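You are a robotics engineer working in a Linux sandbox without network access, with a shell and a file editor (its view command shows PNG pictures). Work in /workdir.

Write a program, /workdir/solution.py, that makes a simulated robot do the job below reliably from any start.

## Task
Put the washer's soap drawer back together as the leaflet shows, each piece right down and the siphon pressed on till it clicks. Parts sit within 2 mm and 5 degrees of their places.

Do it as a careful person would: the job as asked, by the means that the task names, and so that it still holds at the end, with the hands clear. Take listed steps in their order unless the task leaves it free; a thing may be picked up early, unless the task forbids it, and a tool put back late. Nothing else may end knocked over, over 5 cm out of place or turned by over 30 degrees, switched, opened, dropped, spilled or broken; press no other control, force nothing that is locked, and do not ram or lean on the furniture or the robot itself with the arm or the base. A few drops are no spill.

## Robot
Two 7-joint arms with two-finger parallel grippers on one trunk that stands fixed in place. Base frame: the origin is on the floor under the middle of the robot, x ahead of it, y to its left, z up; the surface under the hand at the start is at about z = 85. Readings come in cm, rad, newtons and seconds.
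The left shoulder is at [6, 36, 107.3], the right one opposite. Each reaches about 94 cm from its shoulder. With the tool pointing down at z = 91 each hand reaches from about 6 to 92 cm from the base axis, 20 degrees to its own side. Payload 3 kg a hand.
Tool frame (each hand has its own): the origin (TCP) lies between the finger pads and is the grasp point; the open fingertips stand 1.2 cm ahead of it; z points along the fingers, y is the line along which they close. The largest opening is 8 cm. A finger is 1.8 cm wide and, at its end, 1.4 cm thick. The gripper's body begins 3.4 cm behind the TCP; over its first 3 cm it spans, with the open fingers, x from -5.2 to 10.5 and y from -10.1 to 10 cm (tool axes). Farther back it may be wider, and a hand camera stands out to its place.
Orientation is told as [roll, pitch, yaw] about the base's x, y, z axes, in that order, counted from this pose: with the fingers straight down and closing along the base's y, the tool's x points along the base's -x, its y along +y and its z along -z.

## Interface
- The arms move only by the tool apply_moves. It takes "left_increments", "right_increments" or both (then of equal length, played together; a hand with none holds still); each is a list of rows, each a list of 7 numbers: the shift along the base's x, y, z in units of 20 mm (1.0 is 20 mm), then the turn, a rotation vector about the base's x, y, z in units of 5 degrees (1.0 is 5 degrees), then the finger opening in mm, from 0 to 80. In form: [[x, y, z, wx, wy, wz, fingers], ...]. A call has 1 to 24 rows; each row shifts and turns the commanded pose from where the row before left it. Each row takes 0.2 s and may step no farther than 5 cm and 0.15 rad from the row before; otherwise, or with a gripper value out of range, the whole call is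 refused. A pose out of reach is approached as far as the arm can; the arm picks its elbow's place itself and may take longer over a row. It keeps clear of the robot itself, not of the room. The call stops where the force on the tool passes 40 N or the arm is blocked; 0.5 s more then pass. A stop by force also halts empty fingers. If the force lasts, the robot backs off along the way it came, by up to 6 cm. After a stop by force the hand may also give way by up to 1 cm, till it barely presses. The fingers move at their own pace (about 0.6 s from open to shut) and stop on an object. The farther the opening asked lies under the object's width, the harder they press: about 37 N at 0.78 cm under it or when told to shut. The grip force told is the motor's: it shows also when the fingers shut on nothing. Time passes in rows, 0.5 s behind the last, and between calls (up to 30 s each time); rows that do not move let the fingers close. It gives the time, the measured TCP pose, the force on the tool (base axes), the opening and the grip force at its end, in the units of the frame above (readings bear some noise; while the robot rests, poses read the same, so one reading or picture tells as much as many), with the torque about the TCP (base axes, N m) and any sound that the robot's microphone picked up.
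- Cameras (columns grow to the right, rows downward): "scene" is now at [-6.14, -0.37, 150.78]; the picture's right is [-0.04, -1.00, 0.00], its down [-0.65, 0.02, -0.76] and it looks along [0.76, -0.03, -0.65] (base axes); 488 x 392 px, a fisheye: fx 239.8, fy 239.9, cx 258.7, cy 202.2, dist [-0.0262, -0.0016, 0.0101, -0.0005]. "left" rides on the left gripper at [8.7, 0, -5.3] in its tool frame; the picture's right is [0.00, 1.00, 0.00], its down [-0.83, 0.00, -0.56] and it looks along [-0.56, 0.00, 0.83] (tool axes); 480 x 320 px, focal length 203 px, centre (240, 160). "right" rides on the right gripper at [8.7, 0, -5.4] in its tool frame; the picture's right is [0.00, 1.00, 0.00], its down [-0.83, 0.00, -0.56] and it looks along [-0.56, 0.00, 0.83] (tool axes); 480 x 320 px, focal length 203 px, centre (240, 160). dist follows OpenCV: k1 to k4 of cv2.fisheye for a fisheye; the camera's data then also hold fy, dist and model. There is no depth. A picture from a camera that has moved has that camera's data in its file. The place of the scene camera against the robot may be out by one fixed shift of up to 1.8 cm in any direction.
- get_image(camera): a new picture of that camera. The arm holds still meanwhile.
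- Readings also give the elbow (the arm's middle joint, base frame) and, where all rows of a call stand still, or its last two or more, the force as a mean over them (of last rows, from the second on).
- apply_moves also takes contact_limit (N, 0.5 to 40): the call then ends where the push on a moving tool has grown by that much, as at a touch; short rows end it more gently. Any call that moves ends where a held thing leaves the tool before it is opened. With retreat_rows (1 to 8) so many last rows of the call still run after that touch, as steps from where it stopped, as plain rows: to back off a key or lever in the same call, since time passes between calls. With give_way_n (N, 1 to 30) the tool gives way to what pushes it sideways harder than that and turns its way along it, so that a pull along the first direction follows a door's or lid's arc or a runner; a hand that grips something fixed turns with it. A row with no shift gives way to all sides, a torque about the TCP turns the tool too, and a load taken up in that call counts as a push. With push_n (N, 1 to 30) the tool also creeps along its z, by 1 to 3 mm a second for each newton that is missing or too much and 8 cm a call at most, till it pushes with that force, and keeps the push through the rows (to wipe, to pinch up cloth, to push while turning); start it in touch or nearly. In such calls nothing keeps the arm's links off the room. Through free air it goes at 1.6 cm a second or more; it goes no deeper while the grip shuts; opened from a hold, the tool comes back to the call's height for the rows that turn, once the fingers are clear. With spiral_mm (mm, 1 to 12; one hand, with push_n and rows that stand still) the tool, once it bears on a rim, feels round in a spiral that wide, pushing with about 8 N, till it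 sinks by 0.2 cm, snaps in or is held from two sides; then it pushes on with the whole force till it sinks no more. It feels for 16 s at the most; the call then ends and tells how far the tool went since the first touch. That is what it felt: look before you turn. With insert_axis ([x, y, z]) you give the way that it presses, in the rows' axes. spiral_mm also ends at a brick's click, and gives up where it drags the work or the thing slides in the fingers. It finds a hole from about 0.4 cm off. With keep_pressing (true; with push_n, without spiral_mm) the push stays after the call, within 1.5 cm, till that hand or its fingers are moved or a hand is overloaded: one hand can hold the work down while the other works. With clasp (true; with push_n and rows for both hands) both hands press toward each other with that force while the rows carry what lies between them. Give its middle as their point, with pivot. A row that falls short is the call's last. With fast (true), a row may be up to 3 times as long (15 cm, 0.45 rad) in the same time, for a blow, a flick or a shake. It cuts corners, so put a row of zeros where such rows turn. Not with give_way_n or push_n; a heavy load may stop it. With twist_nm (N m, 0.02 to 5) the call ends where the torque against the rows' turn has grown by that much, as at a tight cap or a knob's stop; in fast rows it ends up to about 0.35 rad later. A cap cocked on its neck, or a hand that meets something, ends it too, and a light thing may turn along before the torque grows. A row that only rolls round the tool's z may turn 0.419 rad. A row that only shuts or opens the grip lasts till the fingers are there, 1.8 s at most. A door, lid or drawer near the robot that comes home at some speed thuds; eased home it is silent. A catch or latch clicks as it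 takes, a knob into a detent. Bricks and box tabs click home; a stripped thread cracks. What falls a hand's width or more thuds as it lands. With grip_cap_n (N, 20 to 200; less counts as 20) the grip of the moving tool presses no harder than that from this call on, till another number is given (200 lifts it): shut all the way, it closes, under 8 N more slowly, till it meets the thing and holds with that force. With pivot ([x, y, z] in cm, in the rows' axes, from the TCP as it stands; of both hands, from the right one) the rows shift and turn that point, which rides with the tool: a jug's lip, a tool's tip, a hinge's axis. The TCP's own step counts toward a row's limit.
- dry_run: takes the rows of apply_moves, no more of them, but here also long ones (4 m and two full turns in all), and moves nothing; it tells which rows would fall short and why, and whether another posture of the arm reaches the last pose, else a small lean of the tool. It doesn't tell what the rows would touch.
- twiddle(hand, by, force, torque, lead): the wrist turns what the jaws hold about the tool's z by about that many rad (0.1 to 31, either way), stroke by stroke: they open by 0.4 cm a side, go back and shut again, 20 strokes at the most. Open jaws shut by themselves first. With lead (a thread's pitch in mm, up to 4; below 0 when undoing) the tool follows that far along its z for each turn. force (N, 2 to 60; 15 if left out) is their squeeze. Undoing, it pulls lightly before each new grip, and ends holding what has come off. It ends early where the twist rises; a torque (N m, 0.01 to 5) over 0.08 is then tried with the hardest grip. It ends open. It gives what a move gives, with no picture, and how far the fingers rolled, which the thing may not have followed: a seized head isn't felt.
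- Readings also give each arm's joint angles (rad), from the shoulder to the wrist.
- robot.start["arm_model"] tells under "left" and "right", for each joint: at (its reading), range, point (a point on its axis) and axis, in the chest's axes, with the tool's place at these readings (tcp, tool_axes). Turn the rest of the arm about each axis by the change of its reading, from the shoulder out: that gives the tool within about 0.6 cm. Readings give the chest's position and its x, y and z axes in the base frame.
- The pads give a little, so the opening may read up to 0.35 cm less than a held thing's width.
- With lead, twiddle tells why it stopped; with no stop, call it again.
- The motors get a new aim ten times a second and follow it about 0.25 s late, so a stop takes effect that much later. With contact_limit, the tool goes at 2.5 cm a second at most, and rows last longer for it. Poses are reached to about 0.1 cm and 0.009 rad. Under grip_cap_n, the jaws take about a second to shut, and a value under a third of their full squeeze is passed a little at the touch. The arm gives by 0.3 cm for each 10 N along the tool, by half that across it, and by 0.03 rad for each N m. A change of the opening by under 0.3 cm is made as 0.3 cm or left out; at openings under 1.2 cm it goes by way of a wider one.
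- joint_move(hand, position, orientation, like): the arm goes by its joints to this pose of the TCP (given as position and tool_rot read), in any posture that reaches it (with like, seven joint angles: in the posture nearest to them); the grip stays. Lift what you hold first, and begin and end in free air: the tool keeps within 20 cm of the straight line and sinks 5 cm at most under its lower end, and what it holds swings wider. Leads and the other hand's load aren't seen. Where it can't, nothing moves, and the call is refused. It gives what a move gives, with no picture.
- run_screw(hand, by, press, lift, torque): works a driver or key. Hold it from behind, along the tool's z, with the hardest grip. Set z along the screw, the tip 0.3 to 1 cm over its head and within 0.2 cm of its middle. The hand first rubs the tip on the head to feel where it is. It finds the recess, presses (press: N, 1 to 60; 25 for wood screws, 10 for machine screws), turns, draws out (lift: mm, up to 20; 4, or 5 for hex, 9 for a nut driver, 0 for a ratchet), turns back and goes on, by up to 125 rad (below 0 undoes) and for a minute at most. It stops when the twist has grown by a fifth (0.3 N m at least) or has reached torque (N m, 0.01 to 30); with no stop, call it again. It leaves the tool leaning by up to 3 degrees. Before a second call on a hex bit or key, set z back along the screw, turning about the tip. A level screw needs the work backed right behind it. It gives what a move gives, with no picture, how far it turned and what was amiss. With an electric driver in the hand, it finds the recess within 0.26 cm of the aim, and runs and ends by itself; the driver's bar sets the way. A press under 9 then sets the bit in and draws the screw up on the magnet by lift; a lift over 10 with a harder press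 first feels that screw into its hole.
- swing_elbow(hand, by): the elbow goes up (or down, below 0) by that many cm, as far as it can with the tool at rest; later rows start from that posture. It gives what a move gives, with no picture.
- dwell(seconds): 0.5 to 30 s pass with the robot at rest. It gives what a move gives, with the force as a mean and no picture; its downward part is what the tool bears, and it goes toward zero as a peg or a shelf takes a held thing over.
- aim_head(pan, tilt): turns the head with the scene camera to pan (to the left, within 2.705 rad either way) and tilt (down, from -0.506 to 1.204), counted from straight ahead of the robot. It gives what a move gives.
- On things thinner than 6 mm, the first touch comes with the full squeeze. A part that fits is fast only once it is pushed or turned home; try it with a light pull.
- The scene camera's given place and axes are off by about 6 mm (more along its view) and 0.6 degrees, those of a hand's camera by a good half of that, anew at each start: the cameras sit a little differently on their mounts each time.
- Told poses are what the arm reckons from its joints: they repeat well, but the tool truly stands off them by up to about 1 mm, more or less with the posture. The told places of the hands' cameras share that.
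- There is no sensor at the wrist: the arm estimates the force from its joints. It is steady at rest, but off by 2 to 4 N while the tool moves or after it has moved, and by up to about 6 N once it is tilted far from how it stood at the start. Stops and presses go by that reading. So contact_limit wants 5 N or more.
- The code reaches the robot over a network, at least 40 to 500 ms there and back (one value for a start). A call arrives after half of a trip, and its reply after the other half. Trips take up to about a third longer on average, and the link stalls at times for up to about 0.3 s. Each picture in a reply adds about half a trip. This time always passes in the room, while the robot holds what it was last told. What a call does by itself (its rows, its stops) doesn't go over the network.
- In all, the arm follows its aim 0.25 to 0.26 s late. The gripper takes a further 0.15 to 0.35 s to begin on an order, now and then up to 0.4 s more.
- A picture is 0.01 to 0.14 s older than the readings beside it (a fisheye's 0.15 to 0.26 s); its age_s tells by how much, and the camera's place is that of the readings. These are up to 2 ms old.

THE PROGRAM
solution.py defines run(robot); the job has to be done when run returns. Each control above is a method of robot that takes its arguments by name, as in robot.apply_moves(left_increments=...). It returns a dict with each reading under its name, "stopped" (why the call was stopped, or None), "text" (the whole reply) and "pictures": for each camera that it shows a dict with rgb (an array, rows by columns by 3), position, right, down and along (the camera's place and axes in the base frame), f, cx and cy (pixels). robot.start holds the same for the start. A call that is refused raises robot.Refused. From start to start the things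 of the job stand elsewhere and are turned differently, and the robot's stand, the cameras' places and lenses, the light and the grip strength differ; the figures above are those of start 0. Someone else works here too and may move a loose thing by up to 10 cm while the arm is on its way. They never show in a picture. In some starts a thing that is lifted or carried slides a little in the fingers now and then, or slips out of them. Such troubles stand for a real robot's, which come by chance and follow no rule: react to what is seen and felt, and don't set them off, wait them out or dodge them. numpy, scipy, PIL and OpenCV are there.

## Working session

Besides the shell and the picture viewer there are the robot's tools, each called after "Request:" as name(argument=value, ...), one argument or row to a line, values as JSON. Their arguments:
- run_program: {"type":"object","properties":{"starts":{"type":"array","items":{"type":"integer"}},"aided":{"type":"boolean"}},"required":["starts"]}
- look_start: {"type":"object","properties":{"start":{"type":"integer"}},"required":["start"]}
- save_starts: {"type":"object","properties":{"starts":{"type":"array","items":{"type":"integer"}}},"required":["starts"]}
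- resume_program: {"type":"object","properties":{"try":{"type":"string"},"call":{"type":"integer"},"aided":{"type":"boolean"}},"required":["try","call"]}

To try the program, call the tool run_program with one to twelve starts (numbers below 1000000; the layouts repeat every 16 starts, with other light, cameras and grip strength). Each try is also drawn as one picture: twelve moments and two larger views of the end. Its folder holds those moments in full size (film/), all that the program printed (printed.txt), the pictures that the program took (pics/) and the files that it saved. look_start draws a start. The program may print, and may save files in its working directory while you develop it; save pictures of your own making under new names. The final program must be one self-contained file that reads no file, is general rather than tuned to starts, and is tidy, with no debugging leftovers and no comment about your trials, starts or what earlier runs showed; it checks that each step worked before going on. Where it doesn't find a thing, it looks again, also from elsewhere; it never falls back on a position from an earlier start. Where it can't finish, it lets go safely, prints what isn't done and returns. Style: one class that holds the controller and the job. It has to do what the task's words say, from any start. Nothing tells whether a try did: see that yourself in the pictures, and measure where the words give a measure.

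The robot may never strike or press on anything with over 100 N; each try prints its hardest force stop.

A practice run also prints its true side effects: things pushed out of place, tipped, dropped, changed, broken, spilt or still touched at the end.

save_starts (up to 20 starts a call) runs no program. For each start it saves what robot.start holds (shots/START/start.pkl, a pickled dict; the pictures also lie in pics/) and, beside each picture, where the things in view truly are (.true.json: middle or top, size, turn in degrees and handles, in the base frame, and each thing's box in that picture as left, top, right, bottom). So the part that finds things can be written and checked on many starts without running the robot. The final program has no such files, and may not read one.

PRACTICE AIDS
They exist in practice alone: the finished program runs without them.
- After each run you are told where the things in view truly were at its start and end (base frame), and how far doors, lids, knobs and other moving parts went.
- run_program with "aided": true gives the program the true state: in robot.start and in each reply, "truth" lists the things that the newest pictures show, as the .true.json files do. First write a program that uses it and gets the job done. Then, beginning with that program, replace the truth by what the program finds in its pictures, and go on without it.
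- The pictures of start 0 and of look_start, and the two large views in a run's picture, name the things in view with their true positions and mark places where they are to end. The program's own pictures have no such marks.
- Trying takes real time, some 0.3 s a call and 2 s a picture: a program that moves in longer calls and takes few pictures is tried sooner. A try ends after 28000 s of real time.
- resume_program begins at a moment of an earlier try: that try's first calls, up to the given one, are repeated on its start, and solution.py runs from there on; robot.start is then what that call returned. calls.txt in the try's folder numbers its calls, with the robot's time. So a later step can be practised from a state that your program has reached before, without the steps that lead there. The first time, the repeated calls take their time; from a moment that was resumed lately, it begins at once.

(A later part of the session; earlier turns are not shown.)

```bash
cd /workdir && ls && wc -l src/*.py && cat build.sh && cat src/d_job.py
```

```text
base.py
build.sh
cal0.pkl
cal0.py
clean.py
dv.sh
e1.py
e2.py
e3.py
e4.py
e5.py
e6.py
ed.py
ev.sh
layouts.py
lg.py
meas.py
mont.py
p.py
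pics
res.py
rp.py
runs
shape.py
shots
solution.py
src
src_v012
src_v015
src_v016
src_v017a
start0
t1.py
t10.py
t11.py
t2.py
t3.py
t4.py
t5.py
t6.py
t7.py
t8.py
t9.py
t_board.py
t_col.py
t_col2.py
t_div.py
t_drop.py
t_dv.py
t_env.py
t_fall.py
t_ins.py
t_mat.py
t_nook.py
t_plan.py
t_push.py
t_search.py
t_seat.py
t_sl.py
t_survey.py
t_why.py
truth_table.py
v
   414 src/a_geo.py
   336 src/b_see.py
   263 src/c_move.py
   664 src/d_job.py
   159 src/dev.py
  1836 total
#!/bin/bash
# ./build.sh [dev]  -> solution.py
cd /workdir
cat src/a_geo.py src/b_see.py src/c_move.py src/d_job.py > solution.py
cp solution.py clean.py
if [ "$1" = dev ]; then cat src/dev.py >> solution.py; echo "CHAOS = ${2:-0}" >> solution.py; fi
python3 -c "import ast;ast.parse(open('solution.py').read())" && wc -l solution.py

    # ------------------------------------------------------------------------ finding things

    def middle(self, name):
        return carry(self.places[name], MODELS[name].middle)

    def note(self, name, pose):
        """Keeps a thing's pose. What sits in the drawer goes with it."""
        if name == "shell" and self.done:
            moved = pose @ inverse(self.places[name])
            self.places.update({piece: moved @ self.places[piece] for piece in self.done})
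        if name == "siphon" and abs(pose[2, 2]) < 0.9:
            pose = pose @ turn(z=heading(-pose[2, :2]))
        self.places[name] = pose

    def find_mat(self, view):
        """Finds the kit board's mat roughly, in one picture; returns whether it is there."""
        rough = self.candidates("mat", [view], (65, 0), (42, 60), [TABLE_HEIGHT + BOARD_HEIGHT], range(-24, 25, 4), 2)
        pose, agreement = self.best_fit("mat", rough, [view], (2, 2, 0.01, 1e-4, 1e-4, 0.1))
        if agreement > GLIMPSED:
            self.places["mat"] = pose
        return agreement > GLIMPSED

    def find_board(self):
        """Draws the hands back, and finds the kit board with the scene camera and then with a hand's."""
        for hand, side in SIDES.items():
            x, y, z = self.aim[hand][:3, 3]
            self.move(hand, shift(min(x, 44), y, max(z, 110)) @ DOWN)
            self.move(hand, shift(40, 38 * side, max(z, 110)) @ DOWN)
        for pan, tilt in ((0, 0.72), (0.3, 0.6), (-0.3, 0.6), (0, 0.95)):
            self.robot.aim_head(pan=pan, tilt=tilt)
            self.state = self.robot.dwell(seconds=0.5)
            for hand, side in reversed(SIDES.items()) if self.find_mat(self.take_view("scene")) else ():
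                for view in self.look_round(hand, carry(self.places["mat"], (-1, 13 * side, 2)), 1, (32, 36), room=7):
                    self.balance_colours([view])
                    if self.find_mat(view):
                        return
        raise RuntimeError("the kit board is not in sight")

    def find_shell(self, views):
        mat = self.places["mat"]
        yaws = heading(mat[:3, 0]) + np.arange(-40, 41, 5)
        rough = self.candidates("shell", views, mat[:2, 3], (24, 30), [mat[2, 3]], yaws, 3)
        pose, agreement = self.best_fit("shell", rough, views, (1.5, 1.5, 0.5, 0.003, 0.003, 0.1))
        if agreement < 0.15:
            raise RuntimeError("the drawer's shell is not in sight")
        self.note("shell", pose)

    def follow_shell(self, views, guesses=()):
        """Fits the shell anew, since it slides easily, together with other things; returns their poses."""
        flat = levelled(self.places["shell"], self.places["mat"][2, 3])
        shell, *poses = self.refine([self.guess("shell", flat, (0.3, 0.3, 0.07, 0.002, 0.002, 0.03)), *guesses],
                                    views, (7, 4, 3, 2), view_play=0.08)
        if self.agreement("shell", shell, views) < FOUND:
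            self.follow_board(views[-1].camera)
            raise RuntimeError("the drawer's shell was not where it had been")
        self.note("shell", shell)
        return poses

    def follow_board(self, hand):
        """Finds the shell anew, and the kit board, which may have been dragged along with it."""
        views = self.look_round(hand, self.middle("shell"), 4, (28, 34))
        mat, before = self.places["mat"], self.places["shell"]
        self.find_shell(views)
        dragged = levelled(self.places["shell"] @ inverse(before) @ mat, mat[2, 3])
        pose, agreement = self.best_fit("mat", [mat, dragged], views, (0.5, 0.5, 0.01, 1e-4, 1e-4, 0.02))
        if agreement > FOUND and self.mismatch("mat", pose, mat) > AMISS:
            self.places["mat"] = pose

    def spot(self, name, views, middle, extent, likely=()):
        """The best pose for a piece round a point, or among likely poses, and its agreement."""
        floors, own_middle = self.places["mat"][2, 3] - np.array([0, BOARD_HEIGHT]), MODELS[name].middle
        play = 0.7, 0.7, 0.4, 0.1, 0.1, 0.15
        rough = self.candidates(name, views, middle[:2], extent, floors, range(0, 360, 15), 2)
        rough += [half_turned(pose, own_middle) for pose in rough]
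        pose, agreement = self.best_fit(name, [*likely, *rough], views, play, outline_wanted=60)
        if agreement < GLIMPSED:
            return pose, agreement
        near = [pose @ shift(*way * 0.7 * axis) for way, axis in product((1, -1), (X, Y, Z))]
        near += [pose @ turn_about(own_middle, *180 * axis) for axis in (X, Y, Z)]
        return self.best_fit(name, [pose, *near], views, play, outline_wanted=60)

    def survey(self, distances):
        """Finds all things, and learns how the cameras sit on the hands."""
        self.places, self.site, views = {}, None, []
        self.find_board()
        for hand, side in SIDES.items():
            seen = self.look_round(hand, carry(self.places["mat"], (-1, 13 * side, 2)), 3, distances + 6, room=3.5)
            seen += self.look_round(hand, carry(self.places["mat"], (0, 0, 3)), 3, distances, room=3.5)
            if len(seen) < 3:
                raise RuntimeError(f"the {hand} hand has no place to look from")
            self.balance_colours(seen)
            views += seen
        self.places["mat"], = self.refine([self.guess("mat", self.places["mat"], (1, 1, 0.5, 0.001, 0.001, 0.02))],
                                          views, (10, 6))
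        self.find_shell(views)
        self.calibrate(views)
        if min(self.agreement(name, pose, views) for name, pose in self.places.items()) < GLIMPSED:
            raise RuntimeError("the pictures do not agree with one another")
        for name in ("front", "mat", "gate", "divider", "cover", "siphon"):
            mat = self.places["mat"]
            if name == "mat":  # once more, since the front may have passed for one of its ends
                pose, agreement = self.best_fit(name, [mat @ shift(y=y) for y in range(-8, 9)], views,
                                                (0.1, 0.5, 0.01, 1e-4, 1e-4, 0.003), reaches=(6, 3))
            elif hasattr(MODELS[name], "holder"):
                pose, agreement = self.best_fit(name, [mat @ MODELS[name].holder], views,
                                                (0.3, 0.1, 0.05, 0.02, 0.005, 0.02), reaches=(4, 3, 2))
            else:
                pose, agreement = self.spot(name, views, mat[:3, 3], (26, 44))
            if agreement > FOUND:
                self.note(name, pose)
        self.calibrate(views)
        self.site = self.places["mat"]

    def calibrate(self, views):
        """Fits all things and the cameras' mounts together."""
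        guesses = [self.guess(name, levelled(pose, pose[2, 3]), (0.5, 0.5, 0.5, 0.001, 0.001, 0.03))
                   if name in ("mat", "shell") else self.guess(name, pose, (0.3, 0.3, 0.2, 0.05, 0.05, 0.05))
                   for name, pose in self.places.items()]
        for guess, pose in zip(guesses, self.refine(guesses, views, (7, 5, 3, 2), view_play=0.05, calibrate=True)):
            self.note(guess.name, pose)

    def search(self, name):
        """Looks for a piece where it was last, and then all over the workplace. The longer it
        takes, the poorer a likeness will do."""
        mat, thing = self.places["mat"], MODELS[name]
        areas = [carry(mat, (x, y, 1)) for x, y in ((0, -22), (0, 22), (0, 0), (-20, -15), (-20, 15), (-5, -40))]
        if name in self.last_seen:
            last = np.r_[min(self.last_seen[name][0], mat[0, 3] + 8), self.last_seen[name][1], mat[2, 3] + 1]
            areas = [last] + sorted(areas, key=lambda area: np.linalg.norm(area - last))
        likely = [self.seat(name)] + ([mat @ thing.holder] if hasattr(thing, "holder") else [])
        best = None, 0.0
        for looks, (distances, area) in enumerate(product(((26, 32), (19, 23)), areas)):
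            hand = "left" if area[1] > mat[1, 3] else "right"
            views = self.look_round(hand, area, 4, distances)
            if self.missed("shell", views):
                self.follow_board(hand)
            if len(views) > 1:
                found = self.spot(name, views, area, (20, 20), likely + self.tumbled(name, views, area))
                best = max(best, found, key=lambda entry: entry[1])
            if best[1] > max(SURE - 0.04 * looks, FOUND):
                return self.note(name, best[0])
        raise LookupError(f"the {name} is not to be found")

    def missed(self, name, views):
        """Whether the views should show a thing well, and do not."""
        pose = self.places[name]
        return (sum(len(self.outline(view, name, pose)[0]) for view in views) > 25
                and self.best_fit(name, [pose], views, (0.15, 0.15, 0.1, 0.01, 0.01, 0.02))[1] < GLIMPSED)

    # ------------------------------------------------------------------------ planning

    def seat(self, name):
        return self.places["shell"] @ MODELS[name].seat

    def stance(self, hand, name, pose, grasp, obstacles, plays=(0.8, 0.45)):
        """What it costs to have the hand on a piece that rests at pose, and the opening to use.

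        plays: the room to leave between each finger and the piece, in the order of choice."""
        best, tool = (np.inf, None), pose @ grasp.pose
        reserve = 0.3 * self.reserve if self.load(hand) else self.reserve
        if tool[2, 2] > -0.6 or self.strain(hand, tool, reserve) == np.inf:
            return best
        hover = backed_off(tool, HOVER)
        load = name and Record(name=name, grasp=grasp)
        above = [hover, self.lifted(hover, grasp.width), self.lifted(tool, grasp.width, load)]
        strain = max(self.strain(hand, other, reserve) for other in [tool] + above)
        if strain == np.inf:
            return best
        strain += 2 * ramp(SIDES[hand] * (self.places["mat"] - tool)[1, 3], 5, 25)
        overhead = joined([hand_boxes(other, max(grasp.width + 1.6, LOOKING_GAP)) for other in above]
                          + [self.forearm(hand, other) for other in (tool, above[-1])])
        room_overhead = clearance(overhead, obstacles) - 0.6
        for price, play in enumerate(plays):
            opening = float(np.clip(grasp.width + 2 * play, NEARLY_SHUT, WIDE_OPEN))
            if clearance(hand_boxes(tool, opening), self.ground()) > (-0.3 if grasp.on_ground else 0.02):
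                hands = joined(hand_boxes(backed_off(tool, back), opening) for back in (0, 1.5, 3.5))
                room = min(clearance(hands, obstacles), room_overhead)
                if room > 0.15 * reserve:
                    best = min(best, (strain + price + 2 * ramp(room, 1.0, 0.1), opening))
            if best[0] < strain + 1:
                break
        return best

    def seating(self, hand, name, grasp):
        """The cheapest way to bring a piece home with this grasp: the cost, the arrival and the opening."""
        best = np.inf, None, None
        if grasp.final:
            obstacles, seat = self.obstacles([name]), self.seat(name)
            for arrival in sorted(MODELS[name].arrivals, key=lambda a: self.strain(hand, seat @ a @ grasp.pose))[:6]:
                cost, opening = self.stance(hand, name, seat @ arrival, grasp, obstacles, plays=(0.6, 0.25))
                cost += 250 * (1 - arrival[2, 2])
                if cost < best[0]:
                    best = cost, arrival, opening
        return best

    def meeting(self, name, grasps):
        """Where the hands best hold a piece together with these grasps: the cost and its pose."""
        left, right = grasps["left"].pose, grasps["right"].pose
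        across = left[:3, 2] - right[:3, 2]
        if np.linalg.norm(across) < 0.5 or clearance(*(hand_boxes(grasp.pose, min(grasp.width + 1.8, WIDE_OPEN))
                                                       for grasp in grasps.values())) < 0.4:
            return np.inf, None
        down = left[:3, 2] + right[:3, 2]
        down = unit(down) if np.linalg.norm(down) > 0.1 else left[:3, 0]
        own = axes(-unit(across), unit(np.cross(across, np.cross(-down, across))), (left + right)[:3, 3] / 2)
        x, y, z = self.places["mat"][:3, 3]
        spot = (max(x - 20, 50), np.clip(0, y - 10, y + 10)) if x > 63 else (54, y - 22)
        best, others = (np.inf, None), joined([self.obstacles([name]), self.ground()])
        for rise, yaw, roll in product((4, 7, 11, 17), (0, -25, 25), (0, -40, 40, -90, 90, 180)):
            pose = shift(*spot, z + rise) @ turn(z=yaw) @ turn(y=roll) @ inverse(own)
            cost = abs(yaw) / 50 + (rise - 4) / 4 + sum(self.strain(hand, pose @ grasps[hand].pose) for hand in SIDES)
            if cost < best[0] and all(clearance(self.body(pose @ grasp.pose, WIDE_OPEN, Record(name=name, grasp=grasp)),
                                                others) > 2 for grasp in grasps.values()):
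                best = cost, pose
        return best

    def endings(self, name):
        """For each hand, the grasps that bring a piece home, each with its cost, cheapest first."""
        endings = {hand: [(grasp.cost + self.seating(hand, name, grasp)[0], grasp) for grasp in MODELS[name].grasps]
                   for hand in SIDES}
        return {hand: sorted((entry for entry in entries if entry[0] < np.inf), key=lambda entry: entry[0])
                for hand, entries in endings.items()}

    def handing(self, hand, name, grasp, endings):
        """The cheapest way home by way of the other hand: the cost, its grasp and where they meet."""
        best = np.inf, None, None
        for ending, second in endings[OTHER[hand]]:
            ending += HANDOVER_COST + FAILURE_COST * self.failed[OTHER[hand], id(second)]
            if ending < best[0]:
                cost, pose = self.meeting(name, {hand: grasp, OTHER[hand]: second})
                if ending + cost < best[0]:
                    best = ending + cost, second, pose
        return best

    def takings(self, name, pose, without=()):
        """The ways to take a piece up from a pose, cheapest first."""
        obstacles, ways = self.obstacles([name, *without]), []
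< truncated lines 317-464 >
...d, backed_off(goal, HOVER - 1))
        if not self.feel(hand, backed_off(goal, 1.5), step=0.5):
            self.feel(hand, backed_off(goal, -0.3 * grasp.on_ground), step=0.3)
        if np.linalg.norm((self.tool(hand) - goal)[:3, 3]) < 0.5:
            if grasp.on_ground:  # fingertips that bear on the table would jam
                self.move(hand, shift(z=0.03) @ self.tool(hand))
            self.held = self.shut_on(hand, name, grasp)
        if not self.held:
            self.set_fingers(hand, way.opening)
            self.move(hand, backed_off(self.aim[hand], HOVER))
            self.lose(name)
            self.misses.append(name)
            raise RuntimeError(f"the fingers missed the {name}")
        self.failed.subtract([hand, (hand, id(grasp))])
        self.misses.clear()
        self.move(hand, shift(z=2.0) @ self.aim[hand], step=1.0)

    def slide(self, way):
        """Pushes or drags a piece a short way over the table. Where it ends has to be seen anew."""
        name, hand, touch, along = way.name, way.hand, way.touch, shift(*way.slide)
        over = shift(z=touch.rise) @ touch.pose
        self.failed[(name, *way.slide)] += 1
        self.misses.clear()
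        self.park(OTHER[hand])
        self.set_fingers(hand, touch.width)
        self.go(hand, along @ shift(z=HOVER) @ touch.pose)
        if not any(self.feel(hand, pose, step=0.5) for pose in (along @ over, over)):
            met = self.feel(hand, shift(z=-0.3 * (touch.on_ground or touch.pressed)) @ touch.pose, step=0.25, limit=6)
            if touch.on_ground:
                self.move(hand, shift(z=0.05) @ self.tool(hand) if met else touch.pose)
            if (self.tool(hand) - touch.pose)[2, 3] < 0.4:
                guard = {"push_n": 7} if touch.pressed else {"contact_limit": 7}
                self.play(hand, self.between(hand, self.aim[hand], along @ self.aim[hand], 0.4), **guard)
        self.places[name] = along @ self.places[name]
        self.lose(name)
        self.move(hand, shift(*-0.2 * unit(way.slide)[:2], touch.rise) @ self.aim[hand], step=1.0)
        self.move(hand, along @ over, step=1.5)
        self.follow_board(hand)

    def let_go(self, opening):
        """Opens the fingers round the piece and draws the hand off upward."""
        hand, self.held = self.held.hand, None
        self.set_fingers(hand, opening)
        self.move(hand, backed_off(self.aim[hand], 3.5), step=1.0)

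    def lay_aside(self, endings=None):
        """Lays the held piece on the table; given its endings, so that it can be taken home from there."""
        name, hand, grasp = self.held.name, self.held.hand, self.held.grasp
        self.park(OTHER[hand])
        places = self.resting_places(hand, name, grasp)
        for place, opening in chain((entry for entry in places if endings and self.route(name, entry[0], endings)),
                                    places):
            if self.travel(hand, shift(z=2.0) @ place @ grasp.pose):
                self.feel(hand, shift(z=-1.0) @ place @ grasp.pose, step=0.25, limit=6)
                self.let_go(opening)
                self.lose(name)
                return
        raise RuntimeError(f"there is no place to lay the {name} down")

    def measure_hold(self, views, with_shell):
        """Finds how the piece sits between the fingers, and where the shell is, in the same views."""
        name, grasp, tool = self.held.name, self.held.grasp, self.tool(self.held.hand)
        wobble = 0.008 if grasp.width < 2 else 0.04
        firm, loose = (0.15, 0.08, 0.15, wobble, 0.006, wobble), (0.5, 0.08, 0.5, wobble, 0.12, wobble)
        pose, agreement = self.best_fit(name, [tool @ inverse(grasp.pose)], views, firm, tool)
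        slides = product((0, -0.6, 0.6), (0, 0.9), (0, -12, 12, -30, 30)) if agreement < SURE else [(0, 0, 0)]
        slid, better = self.best_fit(name, [tool @ shift(x, 0, z) @ turn(y=lean) @ inverse(grasp.pose)
                                            for x, z, lean in slides], views, loose, tool)
        pose, agreement, play = (slid, better, loose) if better > agreement + 0.06 else (pose, agreement, firm)
        if agreement < FOUND:
            raise RuntimeError(f"the {name} is not to be made out between the fingers")
        self.places[name] = pose
        if with_shell:
            pose, = self.follow_shell(views, [self.guess(name, pose, play, tool)])
        self.places[name] = pose
        grasp.pose = inverse(pose) @ tool

    def watch(self, name, hand):
        """A picture of a piece at this hand, taken by the other hand from the side."""
        closing = self.tool(hand)[:3, 1]
        points = carry(self.places[name], MODELS[name].points[::5])
        self.set_fingers(OTHER[hand], WIDE_OPEN)
        view = self.look(OTHER[hand], points, (19, 23, 28, 34),
                         lambda direction, distance: 20 * (0.4 + abs(direction @ closing)) / distance, room=2.5)
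        return view or self.take_view(OTHER[hand])

    def hand_over(self, second, meeting):
        name, giver = self.held.name, self.held.hand
        taker = OTHER[giver]
        opening = min(second.width + 1.8, WIDE_OPEN)
        self.failed[taker, id(second)] += 1
        self.park(taker)
        self.go(giver, meeting @ self.held.grasp.pose)
        self.set_fingers(taker, max(opening, LOOKING_GAP))
        self.go(taker, self.places[name] @ second.pose @ shift(z=-HOVER))
        self.measure_hold([self.take_view(taker), self.take_view(giver)], with_shell=False)
        goal = self.places[name] @ second.pose
        if clearance(hand_boxes(goal, opening), hand_boxes(self.tool(giver), self.gap(giver))) < 0.2:
            self.failed[taker, id(second)] -= 1
            raise RuntimeError(f"the {name} has slid, and the hands would meet")
        self.set_fingers(taker, opening)
        self.move(taker, goal @ shift(z=1 - HOVER))
        taken = None if self.feel(taker, goal, step=0.5) else self.shut_on(taker, name, second)
        leaver, width = (giver, self.held.grasp.width) if taken else (taker, second.width)
        self.held = taken or self.held
        self.set_fingers(leaver, min(width + 1.6, WIDE_OPEN))
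        self.move(leaver, self.aim[leaver] @ shift(z=-HOVER), step=1.5)
        if not taken:
            raise RuntimeError(f"the {taker} hand missed the {name}")
        self.failed[taker, id(second)] -= 1
        self.park(giver)

    def press(self, hand):
        """Presses the held piece down, a little harder each time, till it clicks or bears the full push."""
        for _ in range(12):
            self.clicked |= self.state[f"{hand}_force"][2] > FULL_PUSH
            if not self.clicked:
                self.feel(hand, shift(z=-0.2) @ self.aim[hand], step=0.1, limit=15)
        return self.clicked

    def lower(self, hand, home, slack):
        """Lowers the hand to its pose at the seat. Where the piece catches, it taps round about that
        place till the piece goes in. Returns whether it is down."""
        for nudge in NUDGES:
            goal = shift(*self.places["shell"][:3, :2] @ nudge) @ home
            self.move(hand, shift(z=(self.aim[hand] - home)[2, 3]) @ goal, step=1.0)
            if not self.feel(hand, shift(z=0.9) @ goal, step=0.3):
                self.feel(hand, shift(z=-0.6) @ goal, step=0.15, limit=10)
            if (self.tool(hand) - home)[2, 3] < slack:
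                return True
            self.move(hand, shift(z=0.6) @ self.aim[hand], step=1.0)
        return False

    def insert(self, arrival, opening):
        """Lines the held piece up over its seat by both cameras, and brings it home."""
        name, hand, thing = self.held.name, self.held.hand, MODELS[self.held.name]

        def over_seat(height):
            return self.seat(name) @ shift(z=height) @ arrival @ self.held.grasp.pose

        self.park(OTHER[hand])
        self.go(hand, over_seat(thing.entry + 2.0))
        for look in range(4):
            side = self.take_view(OTHER[hand]) if look else self.watch(name, hand)
            self.measure_hold([self.take_view(hand), side], with_shell=True)
            change = inverse(self.tool(hand)) @ over_seat(thing.entry + (0.8 if look else 2.0))
            self.move(hand, over_seat(thing.entry + 0.8), step=1.0)
            if np.linalg.norm(change[:3, 3]) < 0.3 and np.linalg.norm(rotation_vector(change)) < 0.04:
                break
        if name == "siphon":
            home = self.lower(hand, over_seat(0), slack=0.7) and self.press(hand) or self.clicked
        else:
            home = self.lower(hand, over_seat(0), slack=0.35)
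        if not home:
            self.move(hand, over_seat(thing.entry + 2.0), step=1.0)
            raise RuntimeError(f"the {name} has not gone home")
        if name == "cover":  # it is drawn toward its fin and its lower edge, so that the far edges fall in
            draw = self.places["shell"][:3, :2] @ (0.2 * unit(arrival[:2, 2]) + (0, 0.15)) + 0.05 * Z
            self.move(hand, shift(*draw) @ self.aim[hand], step=0.1)
        self.places[name] = self.seat(name)
        self.let_go(opening)

    # ------------------------------------------------------------------------ the job

    def inspect(self, name):
        """Looks the drawer over, to see that this piece and the earlier ones sit in their places."""
        hand = min(SIDES, key=lambda hand: np.linalg.norm(self.tool(hand)[:3, 3] - self.middle("shell")))
        views = (self.look_round(hand, self.middle("shell"), 3, (22, 26))
                 or self.look_round(OTHER[hand], self.middle("shell"), 3, (22, 26, 32)))
        if not views:
            raise RuntimeError("there is no place to look at the drawer from")
        self.follow_shell(views)
        self.done.append(name)
        self.places.update({piece: self.seat(piece) for piece in self.done})
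        for piece in [piece for piece in self.done if piece != "siphon"]:  # that one has told by its click
            seat = self.seat(piece)
            agreement = self.best_fit(piece, [seat], views, (0.1, 0.1, 0.1, 0.01, 0.01, 0.01), reaches=(4, 3, 2))[1]
            perches = [seat @ shift(z=0.3) @ turn(x, y) for x, y in ((0, 0), (4, 0), (-4, 0), (0, 7), (0, -7))]
            pose, better = self.best_fit(piece, perches, views, (0.3, 0.3, 0.3, 0.08, 0.08, 0.05), reaches=(6, 4, 3, 2))
            if better > max(agreement + 0.12, FOUND) and self.mismatch(piece, pose, seat) > AMISS:
                self.places[piece] = pose
            elif self.missed(piece, views):
                self.lose(piece)
            else:
                continue
            self.done.remove(piece)
            raise RuntimeError(f"the {piece} does not sit in its place")
        self.reserve = 1.0
        self.failed.clear()

    def carry_on(self, name):
        """Does the next step with the piece in the hand."""
        hand, grasp = self.held.hand, self.held.grasp
        if self.held.name != name or self.held.mishaps >= MISHAPS_PER_HOLD:
            return self.lay_aside()
        cost, arrival, opening = self.seating(hand, name, grasp)
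        if cost < np.inf:
            return self.insert(arrival, opening)
        endings = self.endings(name)
        cost, second, meeting = self.handing(hand, name, grasp, endings)
        return self.hand_over(second, meeting) if cost < np.inf else self.lay_aside(endings)

    def advance(self, name):
        """Does the next step on a piece's way home."""
        for hand in SIDES:
            if abs(self.state[f"{hand}_joint angles"][0]) > WOUND_SHOULDER[bool(self.load(hand)) and not self.held.mishaps]:
                return self.untwist(hand)
        if self.held:
            return self.carry_on(name)
        for piece in ORDER:
            if piece not in self.places:
                return self.search(piece)
        if self.clicked if name == "siphon" else self.mismatch(name, self.places[name], self.seat(name)) < AMISS:
            return self.inspect(name)
        if self.misses.count(name) >= MISSES_PER_PLACE and (way := self.sliding(name)):
            return self.slide(way)
        endings = self.endings(name)
        way = self.route(name, self.places[name], endings)
        return self.pick(way) if way else self.make_room(name, endings)

    def make_room(self, name, endings):
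        """Takes up or slides a piece that is in the way, or the piece itself, or at last one near it."""
        loose = [piece for piece in reversed(ORDER) if piece not in (name, *self.done)]
        blocking = [piece for piece in loose if self.route(name, self.places[name], endings, without=[piece])]
        near = [piece for piece in loose if np.linalg.norm(self.middle(piece) - self.middle(name)) < 16]
        for to_take, to_slide in ((blocking + [name], [name] + blocking), (near, near)):
            for piece in to_take:
                if ways := self.takings(piece, self.places[piece]):
                    return self.pick(ways[0])
            for piece in to_slide:
                if way := self.sliding(piece):
                    return self.slide(way)
        self.reserve /= 3
        self.lose(name)
        raise (RuntimeError if self.reserve > 0.1 else LookupError)(f"there is no way to take the {name}")

    def attempt(self, step, *arguments):
        """Does a step; returns whether it went well, and tells the trouble if not."""
        try:
            step(*arguments)
            return True
        except (RuntimeError, self.robot.Refused) as trouble:
            print(f"Setback: {trouble}.")
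            if self.held:
                self.held.mishaps += 1
            return False

    def assemble(self):
        steps = dict.fromkeys(ORDER, 0)
        while name := next((piece for piece in ORDER if piece not in self.done), None):
            steps[name] += 1
            if steps[name] > STEPS_PER_PIECE:
                raise LookupError(f"no way was found to fit the {name}")
            self.attempt(self.advance, name)

    def set_down(self):
        """Lowers the held piece till something bears it, and lets go."""
        hand = self.held.hand
        self.feel(hand, shift(z=TABLE_HEIGHT - self.aim[hand][2, 3]) @ self.aim[hand], limit=6)
        self.let_go(min(self.held.grasp.width + 1.2, WIDE_OPEN))

    def run(self):
        try:
            if not any(self.attempt(self.survey, np.array([23, 28]) + farther) for farther in (0, 4, -3)):
                raise LookupError("the drawer is not to be found")
            self.assemble()
        except LookupError as trouble:
            print(f"Giving up: {trouble}.")
        for release in (self.lay_aside, self.set_down):
            if self.held:
                self.attempt(release)
        for hand in SIDES if self.places else ():
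            self.attempt(self.park, hand)
        missing = [name for name in ORDER if name not in self.done]
        print(f"Not done: {', '.join(missing)}." if missing else "The drawer is back together.")


def run(robot):
    DrawerJob(robot).run()
```

```bash
cd /workdir && sed -n 225,380p src/d_job.py
```

```text
    def handing(self, hand, name, grasp, endings):
        """The cheapest way home by way of the other hand: the cost, its grasp and where they meet."""
        best = np.inf, None, None
        for ending, second in endings[OTHER[hand]]:
            ending += HANDOVER_COST + FAILURE_COST * self.failed[OTHER[hand], id(second)]
            if ending < best[0]:
                cost, pose = self.meeting(name, {hand: grasp, OTHER[hand]: second})
                if ending + cost < best[0]:
                    best = ending + cost, second, pose
        return best

    def takings(self, name, pose, without=()):
        """The ways to take a piece up from a pose, cheapest first."""
        obstacles, ways = self.obstacles([name, *without]), []
        for hand, grasp in product(SIDES, MODELS[name].grasps):
            cost, opening = self.stance(hand, name, pose, grasp, obstacles)
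            swung = pose @ grasp.pose @ inverse((grasp.becomes or grasp).pose)
            if cost < np.inf and (not grasp.becomes or clearance(placed(swung, MODELS[name].boxes), obstacles) > -0.2):
                cost += grasp.cost + FAILURE_COST * (self.failed[hand, id(grasp)] + self.failed[hand] / 2)
                ways.append(Record(cost=cost, name=name, hand=hand, grasp=grasp, opening=opening))
        return sorted(ways, key=lambda way: way.cost)

    def route(self, name, pose, endings, without=()):
        """The way to take a piece up from which it is best brought home, or None."""
        best = np.inf, None
        for way in self.takings(name, pose, without):
            if way.cost < best[0]:
                hold = way.grasp.becomes or way.grasp
                onward = min([cost - hold.cost for cost, grasp in endings[way.hand] if grasp is hold], default=np.inf)
                if min(onward, best[0] - way.cost) > HANDOVER_COST + 2:
                    onward = min(onward, self.handing(way.hand, name, hold, endings)[0])
                if way.cost + onward < best[0]:
                    best = way.cost + onward, way
        return best[1]

    @staticmethod
    def touch(points, slide, pressed, yaw, lean, roll, opening, aside, place):
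        """A pose that sets a fingertip to a piece's points to slide it: behind it, at a place between its
        foot and its top, or else pressed on it, at a place along it. bite: how well it catches."""
        ahead, across, middle = unit(slide), unit(np.cross(Z, slide)), points.mean(0)
        foot, top = points[:, 2].min(), points[:, 2].max()
        tool = turn(z=yaw) @ turn(x=roll) @ turn(y=lean) @ DOWN
        tip = carry(tool @ shift(y=opening / 2), FINGERTIP)
        spot = middle + 0.3 * aside * np.ptp(points @ across) * across
        lane = points[np.argsort(abs((points - spot) @ across))[:len(points) // 4]]
        rear, length = ((lane - spot) @ ahead).min(), np.ptp(lane @ ahead)
        if pressed:
            level, bite = top, 0.2
            spot = spot + (rear + (0.25 + 0.5 * place) * length) * ahead
        else:
            level = foot + (0.05 if place < 0.25 else 1.6 * place)
            bite = lane[:, 2].max() - level - tip[(tip @ ahead).argmax(), 2] + tip[:, 2].min()
            spot = spot + (rear - np.ptp(tip @ ahead) / 2 - 0.5) * ahead
        return Record(pose=shift(*(spot - tip.mean(0))[:2], level - tip[:, 2].min()) @ tool, width=float(opening),
                      on_ground=level < foot + 0.1, pressed=pressed, rise=top - level + 0.5, bite=bite,
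                      cost=4 * pressed + abs(aside) + ramp(bite, 0.8, 0.15) + abs(lean) / 45)

    def pushing(self, name, slide, cost):
        """The best touch to slide a piece by so much, with its hand, or None. The hand comes down
        where the slide ends, and reaches back over the piece."""
        pose, obstacles, ground = self.places[name], self.obstacles([name]), self.ground()
        own = placed(pose, MODELS[name].boxes)
        points = carry(shift(z=-np.clip(clearance(own, ground), -0.4, 0.4)) @ pose, MODELS[name].points)
        rolls = name == "siphon" and np.linalg.norm(np.cross(slide, pose[:3, 2])) < 3.1

        def way(numbers, pressed):
            touch = self.touch(points, slide, pressed, *numbers)
            start = hand_boxes(touch.pose, touch.width)
            swept = joined(placed(shift(*share * slide + rise * Z), start)
                           for share, rise in product((0, 0.33, 0.67, 1), (0, touch.rise)))
            room = clearance(swept, obstacles)
            lacks = [0.3 - room, -clearance(swept, ground), 0.17 - touch.bite, 0 if pressed else 0.3 - clearance(start, own)]
            if max(lacks) > 0:
                return Record(cost=UNFIT + 10 + np.maximum(lacks, 0).sum())
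            strain, hand = min((self.strain(hand, shift(z=touch.rise) @ touch.pose)
                                + self.stance(hand, None, shift(*slide), touch, obstacles, plays=(0,))[0], hand) for hand in SIDES)
            return Record(cost=min(cost + strain + touch.cost + 2 * ramp(room, 1.5, 0.3), UNFIT + 20),
                          name=name, hand=hand, touch=touch, slide=slide)

        bounds = (-200, 200), (-45, 45), (-15, 0), (NEARLY_SHUT, WIDE_OPEN), (-1, 1), (0, 1)
        for pressed in (False, True) if rolls or np.ptp(points[:, 2]) < 0.6 else (False,):
            best = way(differential_evolution(lambda numbers: way(numbers, pressed).cost, bounds, seed=0, tol=0,
                                              strategy="randtobest1bin", popsize=12, maxiter=25, polish=False).x, pressed)
            if best.cost < UNFIT:
                return best
        return None

    def sliding(self, name):
        """A way to slide a piece to where it can be taken, or else has more room; or None. It may
        brush along things, which turn it into line."""
        pose, boxes, obstacles, slides = self.places[name], MODELS[name].boxes, self.obstacles([name]), []
        barriers = joined([obstacles, placed(shift(z=-0.5), self.ground())])
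        start = clearance(placed(pose, boxes), obstacles)
        for angle, length in product(range(0, 360, 30), (3, 5.5)):
            slide, across = carry(turn(z=angle), [length * X, Y])
            for yaw, aside in product((0, -12, 12, -24, 24), (0, -0.5, 0.5)):
                lined_up = shift(*aside * across) @ turn_about(self.middle(name), z=yaw) @ pose
                on_the_way = [placed(shift(*step) @ lined_up, boxes) for step in (*spread(0 * slide, slide)[0], slide)]
                if clearance(joined(on_the_way), barriers) > min(start - 0.1, 0.1):
                    gain = min(clearance(on_the_way[-1], obstacles), 8) - start - 0.2 * slide[0]
                    gain += 8 * bool(self.takings(name, shift(*slide) @ lined_up))
                    cost = abs(yaw) / 12 + abs(aside) + FAILURE_COST * self.failed[(name, *slide)] - gain
                    slides += [(slide, cost)] * int(gain > 0)
                    break
        ways = (self.pushing(name, *entry) for entry in sorted(slides, key=lambda entry: entry[1]))
        return min(islice(filter(None, ways), 3), key=lambda way: way.cost, default=None)

    def resting_places(self, hand, name, grasp):
        """Where the held piece can be laid on the free table, each with the opening to let it go."""
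        thing, mat, pose = MODELS[name], self.places["mat"], self.places[name]
        rest = max((rest for rest, _ in thing.rests), key=lambda rest: rest[2, :3] @ pose[2, :3])
        settled = twist([0, 0, 0, *Rotation.align_vectors([Z], [pose[:3, :3] @ rest[2, :3]])[0].as_rotvec()]) @ pose
        obstacles, places = self.obstacles([name]), []
        for lying, y, yaw in product((settled, pose), (22, 8, -8), sorted(range(-180, 180, 30), key=abs)):
            foot = [*carry(lying, thing.middle)[:2], carry(lying, thing.corners)[:, 2].min()]
            place = mat @ shift(-20, y * SIDES[hand], -BOARD_HEIGHT) @ turn(z=yaw) @ shift(*np.negative(foot)) @ lying
            if clearance(placed(place, thing.boxes), obstacles) > 4 and (lying is settled or not places):
                cost, opening = self.stance(hand, name, shift(z=0.3) @ place, grasp, obstacles)
                if cost < np.inf:
                    places.append((place, opening))
        return places

    # ------------------------------------------------------------------------ handling

    def shut_on(self, hand, name, grasp):
        """Shuts the fingers; returns the hold if their gap shows that they have the piece as intended.

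        The jaws centre the piece, but leave it as it lay between them."""
        off = inverse(self.places[name] @ grasp.pose) @ self.tool(hand)
        room_to_swing, grasp = shift(z=0.4 * bool(grasp.becomes)), grasp.becomes or grasp
        made = grasp.pose @ twist((off[0, 3], 0, off[2, 3], 0, rotation_vector(off)[1], 0))
        self.set_fingers(hand, 0.0)
        self.play(hand, [room_to_swing @ self.aim[hand]] * 3)
        if not -min(0.45, 0.6 * grasp.width) < self.gap(hand) - grasp.width < 0.3:
            return None
        return Record(name=name, hand=hand, grasp=Record(**{**vars(grasp), "pose": made}), mishaps=0)

    def check_scene(self, name, view):
        """Finds a piece exactly, from over it, and makes sure that nothing near it has been moved."""
        pose, agreement = self.best_fit(name, [self.places[name]], [view], (0.2, 0.2, 0.04, 0.01, 0.01, 0.03),
                                        reaches=(6, 4, 3, 2))
        moved = [other for other in ORDER if other not in (name, *self.done) and self.doubted.count(other) < 2
                 and np.linalg.norm(self.middle(other) - self.middle(name)) < 22 and self.missed(other, [view])]
        self.doubted += moved
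        if agreement < FOUND:
            moved.append(name)
        for piece in moved:
            self.lose(piece)
        if moved:
            raise RuntimeError(f"not where it was: {', '.join(moved)}")
        self.places[name] = pose

    def pick(self, way):
        name, hand, grasp = way.name, way.hand, way.grasp
        self.failed.update([hand, (hand, id(grasp))])
        self.park(OTHER[hand])
```

```bash
cd /workdir && cat src/c_move.py
```

```text
    # ------------------------------------------------------------------------ arms

    def tool(self, hand):
        pose = shift(*self.state[f"{hand}_position"])
        pose[:3, :3] = Rotation.from_euler("xyz", self.state[f"{hand}_tool_rot"]).as_matrix()
        return pose @ DOWN

    def gap(self, hand):
        return self.state[f"{hand}_finger_gap"]

    def load(self, hand):
        return self.held if self.held and self.held.hand == hand else None

    def easy_yaw(self, hand, pose):
        """The tool's yaw with the wrist's last joint in the middle of its range."""
        return heading(pose[:3, 3] - self.shoulder[hand]) - 45 * SIDES[hand]

    def posture(self, hand, pose):
        """A tool pose as its position, its lean, and a yaw that does not pass the wrist's stop."""
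        axis = np.cross(pose[:3, 2], Z)
        lean = unit(axis) * np.degrees(np.arctan2(np.linalg.norm(axis), -pose[2, 2]))
        yaw, easy = heading(-(turn(*-lean) @ pose)[:3, 0]), self.easy_yaw(hand, pose)
        return np.r_[pose[:3, 3], lean[:2], easy + wrapped(yaw - easy)]

    def wrist(self, hand, pose):
        flange = carry(pose, -20.7 * Z)
        inward = self.shoulder[hand] - flange
        return flange + 8.8 * unit(inward - (inward @ pose[:3, 2]) * pose[:3, 2])

    def strain(self, hand, pose, reserve=1.0):
        """How awkward a pose is for the arm; infinite if it is out of reach. Plans keep a reserve."""
        stretch = np.linalg.norm(self.wrist(hand, pose) - self.shoulder[hand])
        if not 22 + 3 * reserve < stretch < 71.4 - reserve or pose[2, 2] > 0.4 - 0.2 * reserve:
            return np.inf
        wound = abs(self.posture(hand, pose)[5] - self.easy_yaw(hand, pose))
        if wound > 178 - 16 * reserve:
            return np.inf
        return (1.5 * ramp(stretch, 66, 70.5) + ramp(stretch, 42, 30) + 2 * ramp(wound, 90, 165)
                + 3 * (1 + pose[2, 2]))

    @staticmethod
    def body(pose, gap, load=None):
        """The boxes of a hand and of what it carries."""
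        carried = [placed(pose @ inverse(load.grasp.pose), MODELS[load.name].boxes)] if load else []
        return joined([hand_boxes(pose, gap)] + carried)

    def forearm(self, hand, pose):
        wrist = self.wrist(hand, pose)
        back = unit(self.shoulder[hand] + 25 * Z - wrist)
        return axes(unit(np.cross(Z, back)), back, wrist + 13 * back)[None], np.array([[5.5, 5.5, 19]])

    def arm(self, hand, pose):
        """The boxes of a hand as it is now, and of its forearm, at a pose."""
        return joined([self.body(pose, self.gap(hand), self.load(hand)), self.forearm(hand, pose)])

    def ground(self):
        return placed(self.places["mat"], GROUND)

    def obstacles(self, without=()):
        return joined([self.beside_board(LEAFLET), self.beside_board(KEEP_OUT),
                       placed(self.places["mat"], HOLDERS), self.things(without)])

    def all_round(self, hand):
        """All that a moving hand has to keep clear of."""
        load, other = self.load(hand), OTHER[hand]
        return joined([self.obstacles([load.name] if load else []), self.ground(),
                       self.arm(other, self.tool(other))])

    def height(self, pose, gap, load=None):
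        """How high the lowest part of a hand or its load is over the mat."""
        frames, halves = self.body(pose, gap, load)
        return (frames[:, 2, 3] - (abs(frames[:, 2, :3]) * halves).sum(1)).min() - self.places["mat"][2, 3]

    def lifted(self, pose, gap, load=None, height=PASSING_HEIGHT):
        """The pose raised, if need be, to a height: as a rule one that passes over anything on the board."""
        return shift(z=max(height - self.height(pose, gap, load), 0)) @ pose

    def between(self, hand, start, end, step, eased=False):
        """Poses that lead from start to end, about step cm or 2 * step degrees apart."""
        start, end = self.posture(hand, start), self.posture(hand, end)
        change = end - start
        length = max(np.linalg.norm(change[:3]), (np.linalg.norm(change[3:5]) + abs(change[5])) / 1.7)
        count = int(length / step) + 1 + eased
        shares = np.arange(1, count + 1) / count
        if eased:
            shares = shares ** 2 * (3 - 2 * shares)
        return [shift(*six[:3]) @ turn(*six[3:5]) @ turn(z=six[5]) @ DOWN
                for six in start + shares[:, None] * change]

    def rows(self, hand, poses):
        steps = zip([self.aim[hand]] + poses, poses)
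        return {f"{hand}_increments": [
            [*((end - start)[:3, 3] / 2).tolist(),
             *(np.degrees(rotation_vector(end @ inverse(start))) / 5).tolist(), 10.0 * self.opening[hand]]
            for start, end in steps]}

    def play(self, hand, poses, **options):
        """Leads a hand through poses, and returns why it stopped early, if it did."""
        for first in range(0, len(poses), 24):
            part = poses[first:first + 24]
            self.state = self.robot.apply_moves(**self.rows(hand, part), **options)
            self.clicked |= bool(self.held) and self.held.name == "siphon" and "snap" in self.state["text"]
            stopped = self.state["stopped"] or ("out of reach" if "out of reach" in self.state["text"] else None)
            lag = inverse(part[-1]) @ self.tool(hand)
            share = 1.0 if stopped else 0.0 if "contact_limit" in options else 0.2
            self.aim[hand] = part[-1] @ twist(share * np.r_[lag[:3, 3], rotation_vector(lag)])
            self.check_hold()
            if stopped:
                return stopped
        return None

    def check_hold(self):
        """Follows the piece in the hand, and notices when it has gone."""
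        if self.held:
            name, hand, grasp = self.held.name, self.held.hand, self.held.grasp
            self.places[name] = self.tool(hand) @ inverse(grasp.pose)
            if self.gap(hand) < 0.4 * grasp.width or "left the tool" in self.state["text"]:
                self.held = None
                self.lose(name)
                raise RuntimeError(f"the {name} has slipped out of the fingers")

    def lose(self, name):
        self.last_seen[name] = carry(self.places.pop(name), MODELS[name].middle)

    def move(self, hand, goal, step=3.0):
        """A straight move through free air."""
        stopped = self.play(hand, self.between(hand, self.aim[hand], goal, step, eased=True))
        if stopped:
            raise RuntimeError(f"the {hand} hand was stopped: {stopped}")

    def feel(self, hand, goal, step=0.4, limit=8):
        """A slow straight move that ends at a touch; returns whether there was one."""
        return bool(self.play(hand, self.between(hand, self.aim[hand], goal, step), contact_limit=limit))

    def set_fingers(self, hand, opening):
        if opening != self.opening[hand]:
            self.opening[hand] = opening
            self.play(hand, [self.aim[hand]] * 4)

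    def in_reach(self, hand, poses):
        poses = poses[::-1][::len(poses) // 24 + 1][::-1]
        return "fall short" not in self.robot.dry_run(**self.rows(hand, poses))["text"]

    def detours(self, hand, goal):
        """The corners of ways to a goal, up, over and down: the shortest first, but a load is kept
        low, and from over the open shell, out of which it could hardly be picked."""
        start, gap, load, ways = self.aim[hand], self.gap(hand), self.load(hand), {}
        levels = [(height, 0) for height in CARRYING_HEIGHTS if load] + [(PASSING_HEIGHT, rise) for rise in (0, 4, 9)]
        for back, side, (height, rise) in product((0, 7, 10, 14, 22), (0, -7, 7) if load else (0,), levels):
            first, last = (self.lifted(pose, gap, load, height) for pose in (start, goal))
            beside, lane = shift(y=side) @ last, max(first[0, 3], last[0, 3]) - back
            drawn = [shift(min(lane - pose[0, 3], 0), 0, rise) @ pose for pose in (first, beside)]
            corners = [start]
            for corner in (first, *drawn, beside, last, goal):
                if not np.allclose(corner, corners[-1], atol=1e-3):
                    corners.append(corner)
            cost = 0.0
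            for leg in zip(corners, corners[1:]):
                track = spread(*(corner[:3, 3] for corner in leg), 1.0)[0]
                cost += 3 + len(track)
                if load:
                    cost += 0.12 * len(track) * sum(self.height(corner, gap, load) for corner in leg)
                    cost += 10 * (abs(carry(inverse(self.places["shell"]), track)[:, :2]) < (8, 13)).all(1).sum()
            ways[np.round(corners, 2).tobytes()] = cost, corners
        return [corners for _, corners in sorted(ways.values(), key=lambda way: way[0])]

    def paths(self, hand, goal):
        """Those ways to a goal that are within reach and clear of things, the roomy ones first."""
        others, narrow = self.all_round(hand), []
        ends = [(pose[:3, 3], clearance(self.arm(hand, pose), others)) for pose in (self.aim[hand], goal)]
        for corners in self.detours(hand, goal) if ends[1][1] > -0.1 else ():
            poses = [pose for leg in zip(corners, corners[1:]) for pose in self.between(hand, *leg, 2.5)]
            if any(self.strain(hand, pose, reserve=0) == np.inf for pose in poses):
                continue
            shortfall = 0.0
            for pose in poses:
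                wanted = min(2.0, *(0.8 * room + 0.15 * np.linalg.norm(pose[:3, 3] - end) for end, room in ends))
                room = clearance(self.arm(hand, pose), others)
                too_narrow = room < min(0.5, ends[0][1] - 0.35, ends[1][1] - 0.35)
                shortfall = np.inf if too_narrow else max(shortfall, wanted - room)
                if too_narrow:
                    break
            if shortfall == 0:
                yield corners[1:], poses
            elif shortfall < np.inf:
                narrow.append((shortfall, corners[1:], poses))
        yield from (entry[1:] for entry in sorted(narrow, key=lambda entry: entry[0]))

    def travel(self, hand, goal):
        """Takes a hand to a pose by a free path; returns whether there was one."""
        for corners, poses in islice(self.paths(hand, goal), 3):
            if not poses or self.in_reach(hand, poses):
                for corner in corners:
                    self.move(hand, corner, 2.2 if self.load(hand) else 3.0)
                return True
        return False

    def go(self, hand, goal):
        if not self.travel(hand, goal):
            raise RuntimeError(f"the {hand} hand has no free way")

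    def park(self, hand):
        """Takes an empty hand out of the way."""
        x, y, z = self.places["mat"][:3, 3]
        goal = shift(min(x - 20, 48), y + 42 * SIDES[hand], z + 20) @ DOWN
        if np.linalg.norm(self.posture(hand, goal) - self.posture(hand, self.aim[hand])) > 4:
            self.go(hand, goal)

    def untwist(self, hand):
        """Brings an arm whose shoulder has wound up back to its first posture, high over the free table."""
        x, y, z = self.places["mat"][:3, 3]
        goal = shift(min(x - 18, 52), y + 36 * SIDES[hand], z + 26) @ DOWN
        if not self.load(OTHER[hand]) or np.linalg.norm((self.tool(OTHER[hand]) - goal)[:3, 3]) < 32:
            self.park(OTHER[hand])
        self.go(hand, goal)
        self.state = self.robot.joint_move(hand=hand, position=goal[:3, 3].tolist(), orientation=[0, 0, 0],
                                           like=self.robot.start[f"{hand}_joint angles"])
        self.aim[hand] = self.tool(hand)
        self.check_hold()

    # ------------------------------------------------------------------------ looking

    def look(self, hand, points, distances, merit, room=3.0):
        """Takes a picture of points from the free viewpoint that has the most merit, if there is one.

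        merit: a function of the direction and the distance of a view."""
        target, other, options = np.mean(points, axis=0), OTHER[hand], []
        for yaw, lean, distance in product(range(0, 360, 30), (25, 10, -5, -20, -35), distances):
            upright = turn(z=yaw) @ turn(y=lean) @ DOWN
            camera = upright @ self.lens[hand]
            pose = shift(*target - distance * camera[:3, 2] - camera[:3, 3]) @ upright
            effort = np.linalg.norm(self.posture(hand, pose) - self.posture(hand, self.aim[hand]))
            cost = 0.15 * self.strain(hand, pose) + effort / 1000 - merit(camera[:3, 2], distance)
            if cost < np.inf:
                options.append((cost, pose))
        others, tried = self.all_round(hand), 0
        screens = joined([hand_boxes(self.tool(other), self.gap(other)), self.beside_board(LEAFLET)])
        for _, pose in sorted(options, key=lambda option: option[0]):
            eye = (pose @ self.lens[hand])[:3, 3]
            if (self.lifted(pose, self.gap(hand))[2, 3] - pose[2, 3] < 0.01
                    and in_the_way(screens, eye, np.array(points)).mean() < 0.35
                    and clearance(self.arm(hand, pose), others) > room):
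                if self.travel(hand, pose):
                    return self.take_view(hand)
                tried += 1
                if tried > 5:
                    break
        return None

    def look_round(self, hand, target, count, distances, room=3.0):
        """Pictures of a place from directions that differ as much as they can."""
        views = []

        def merit(direction, distance):
            apart = [np.linalg.norm(direction - view.told[:3, 2]) for view in views]
            return 2 * min(apart + [0.9]) - distance / 30 - 3 * ramp(direction[2], -0.7, -0.2)

        self.park(OTHER[hand])
        self.set_fingers(hand, WIDE_OPEN)
        while len(views) < count and (view := self.look(hand, [target], distances, merit, room)):
            views.append(view)
        return views
```

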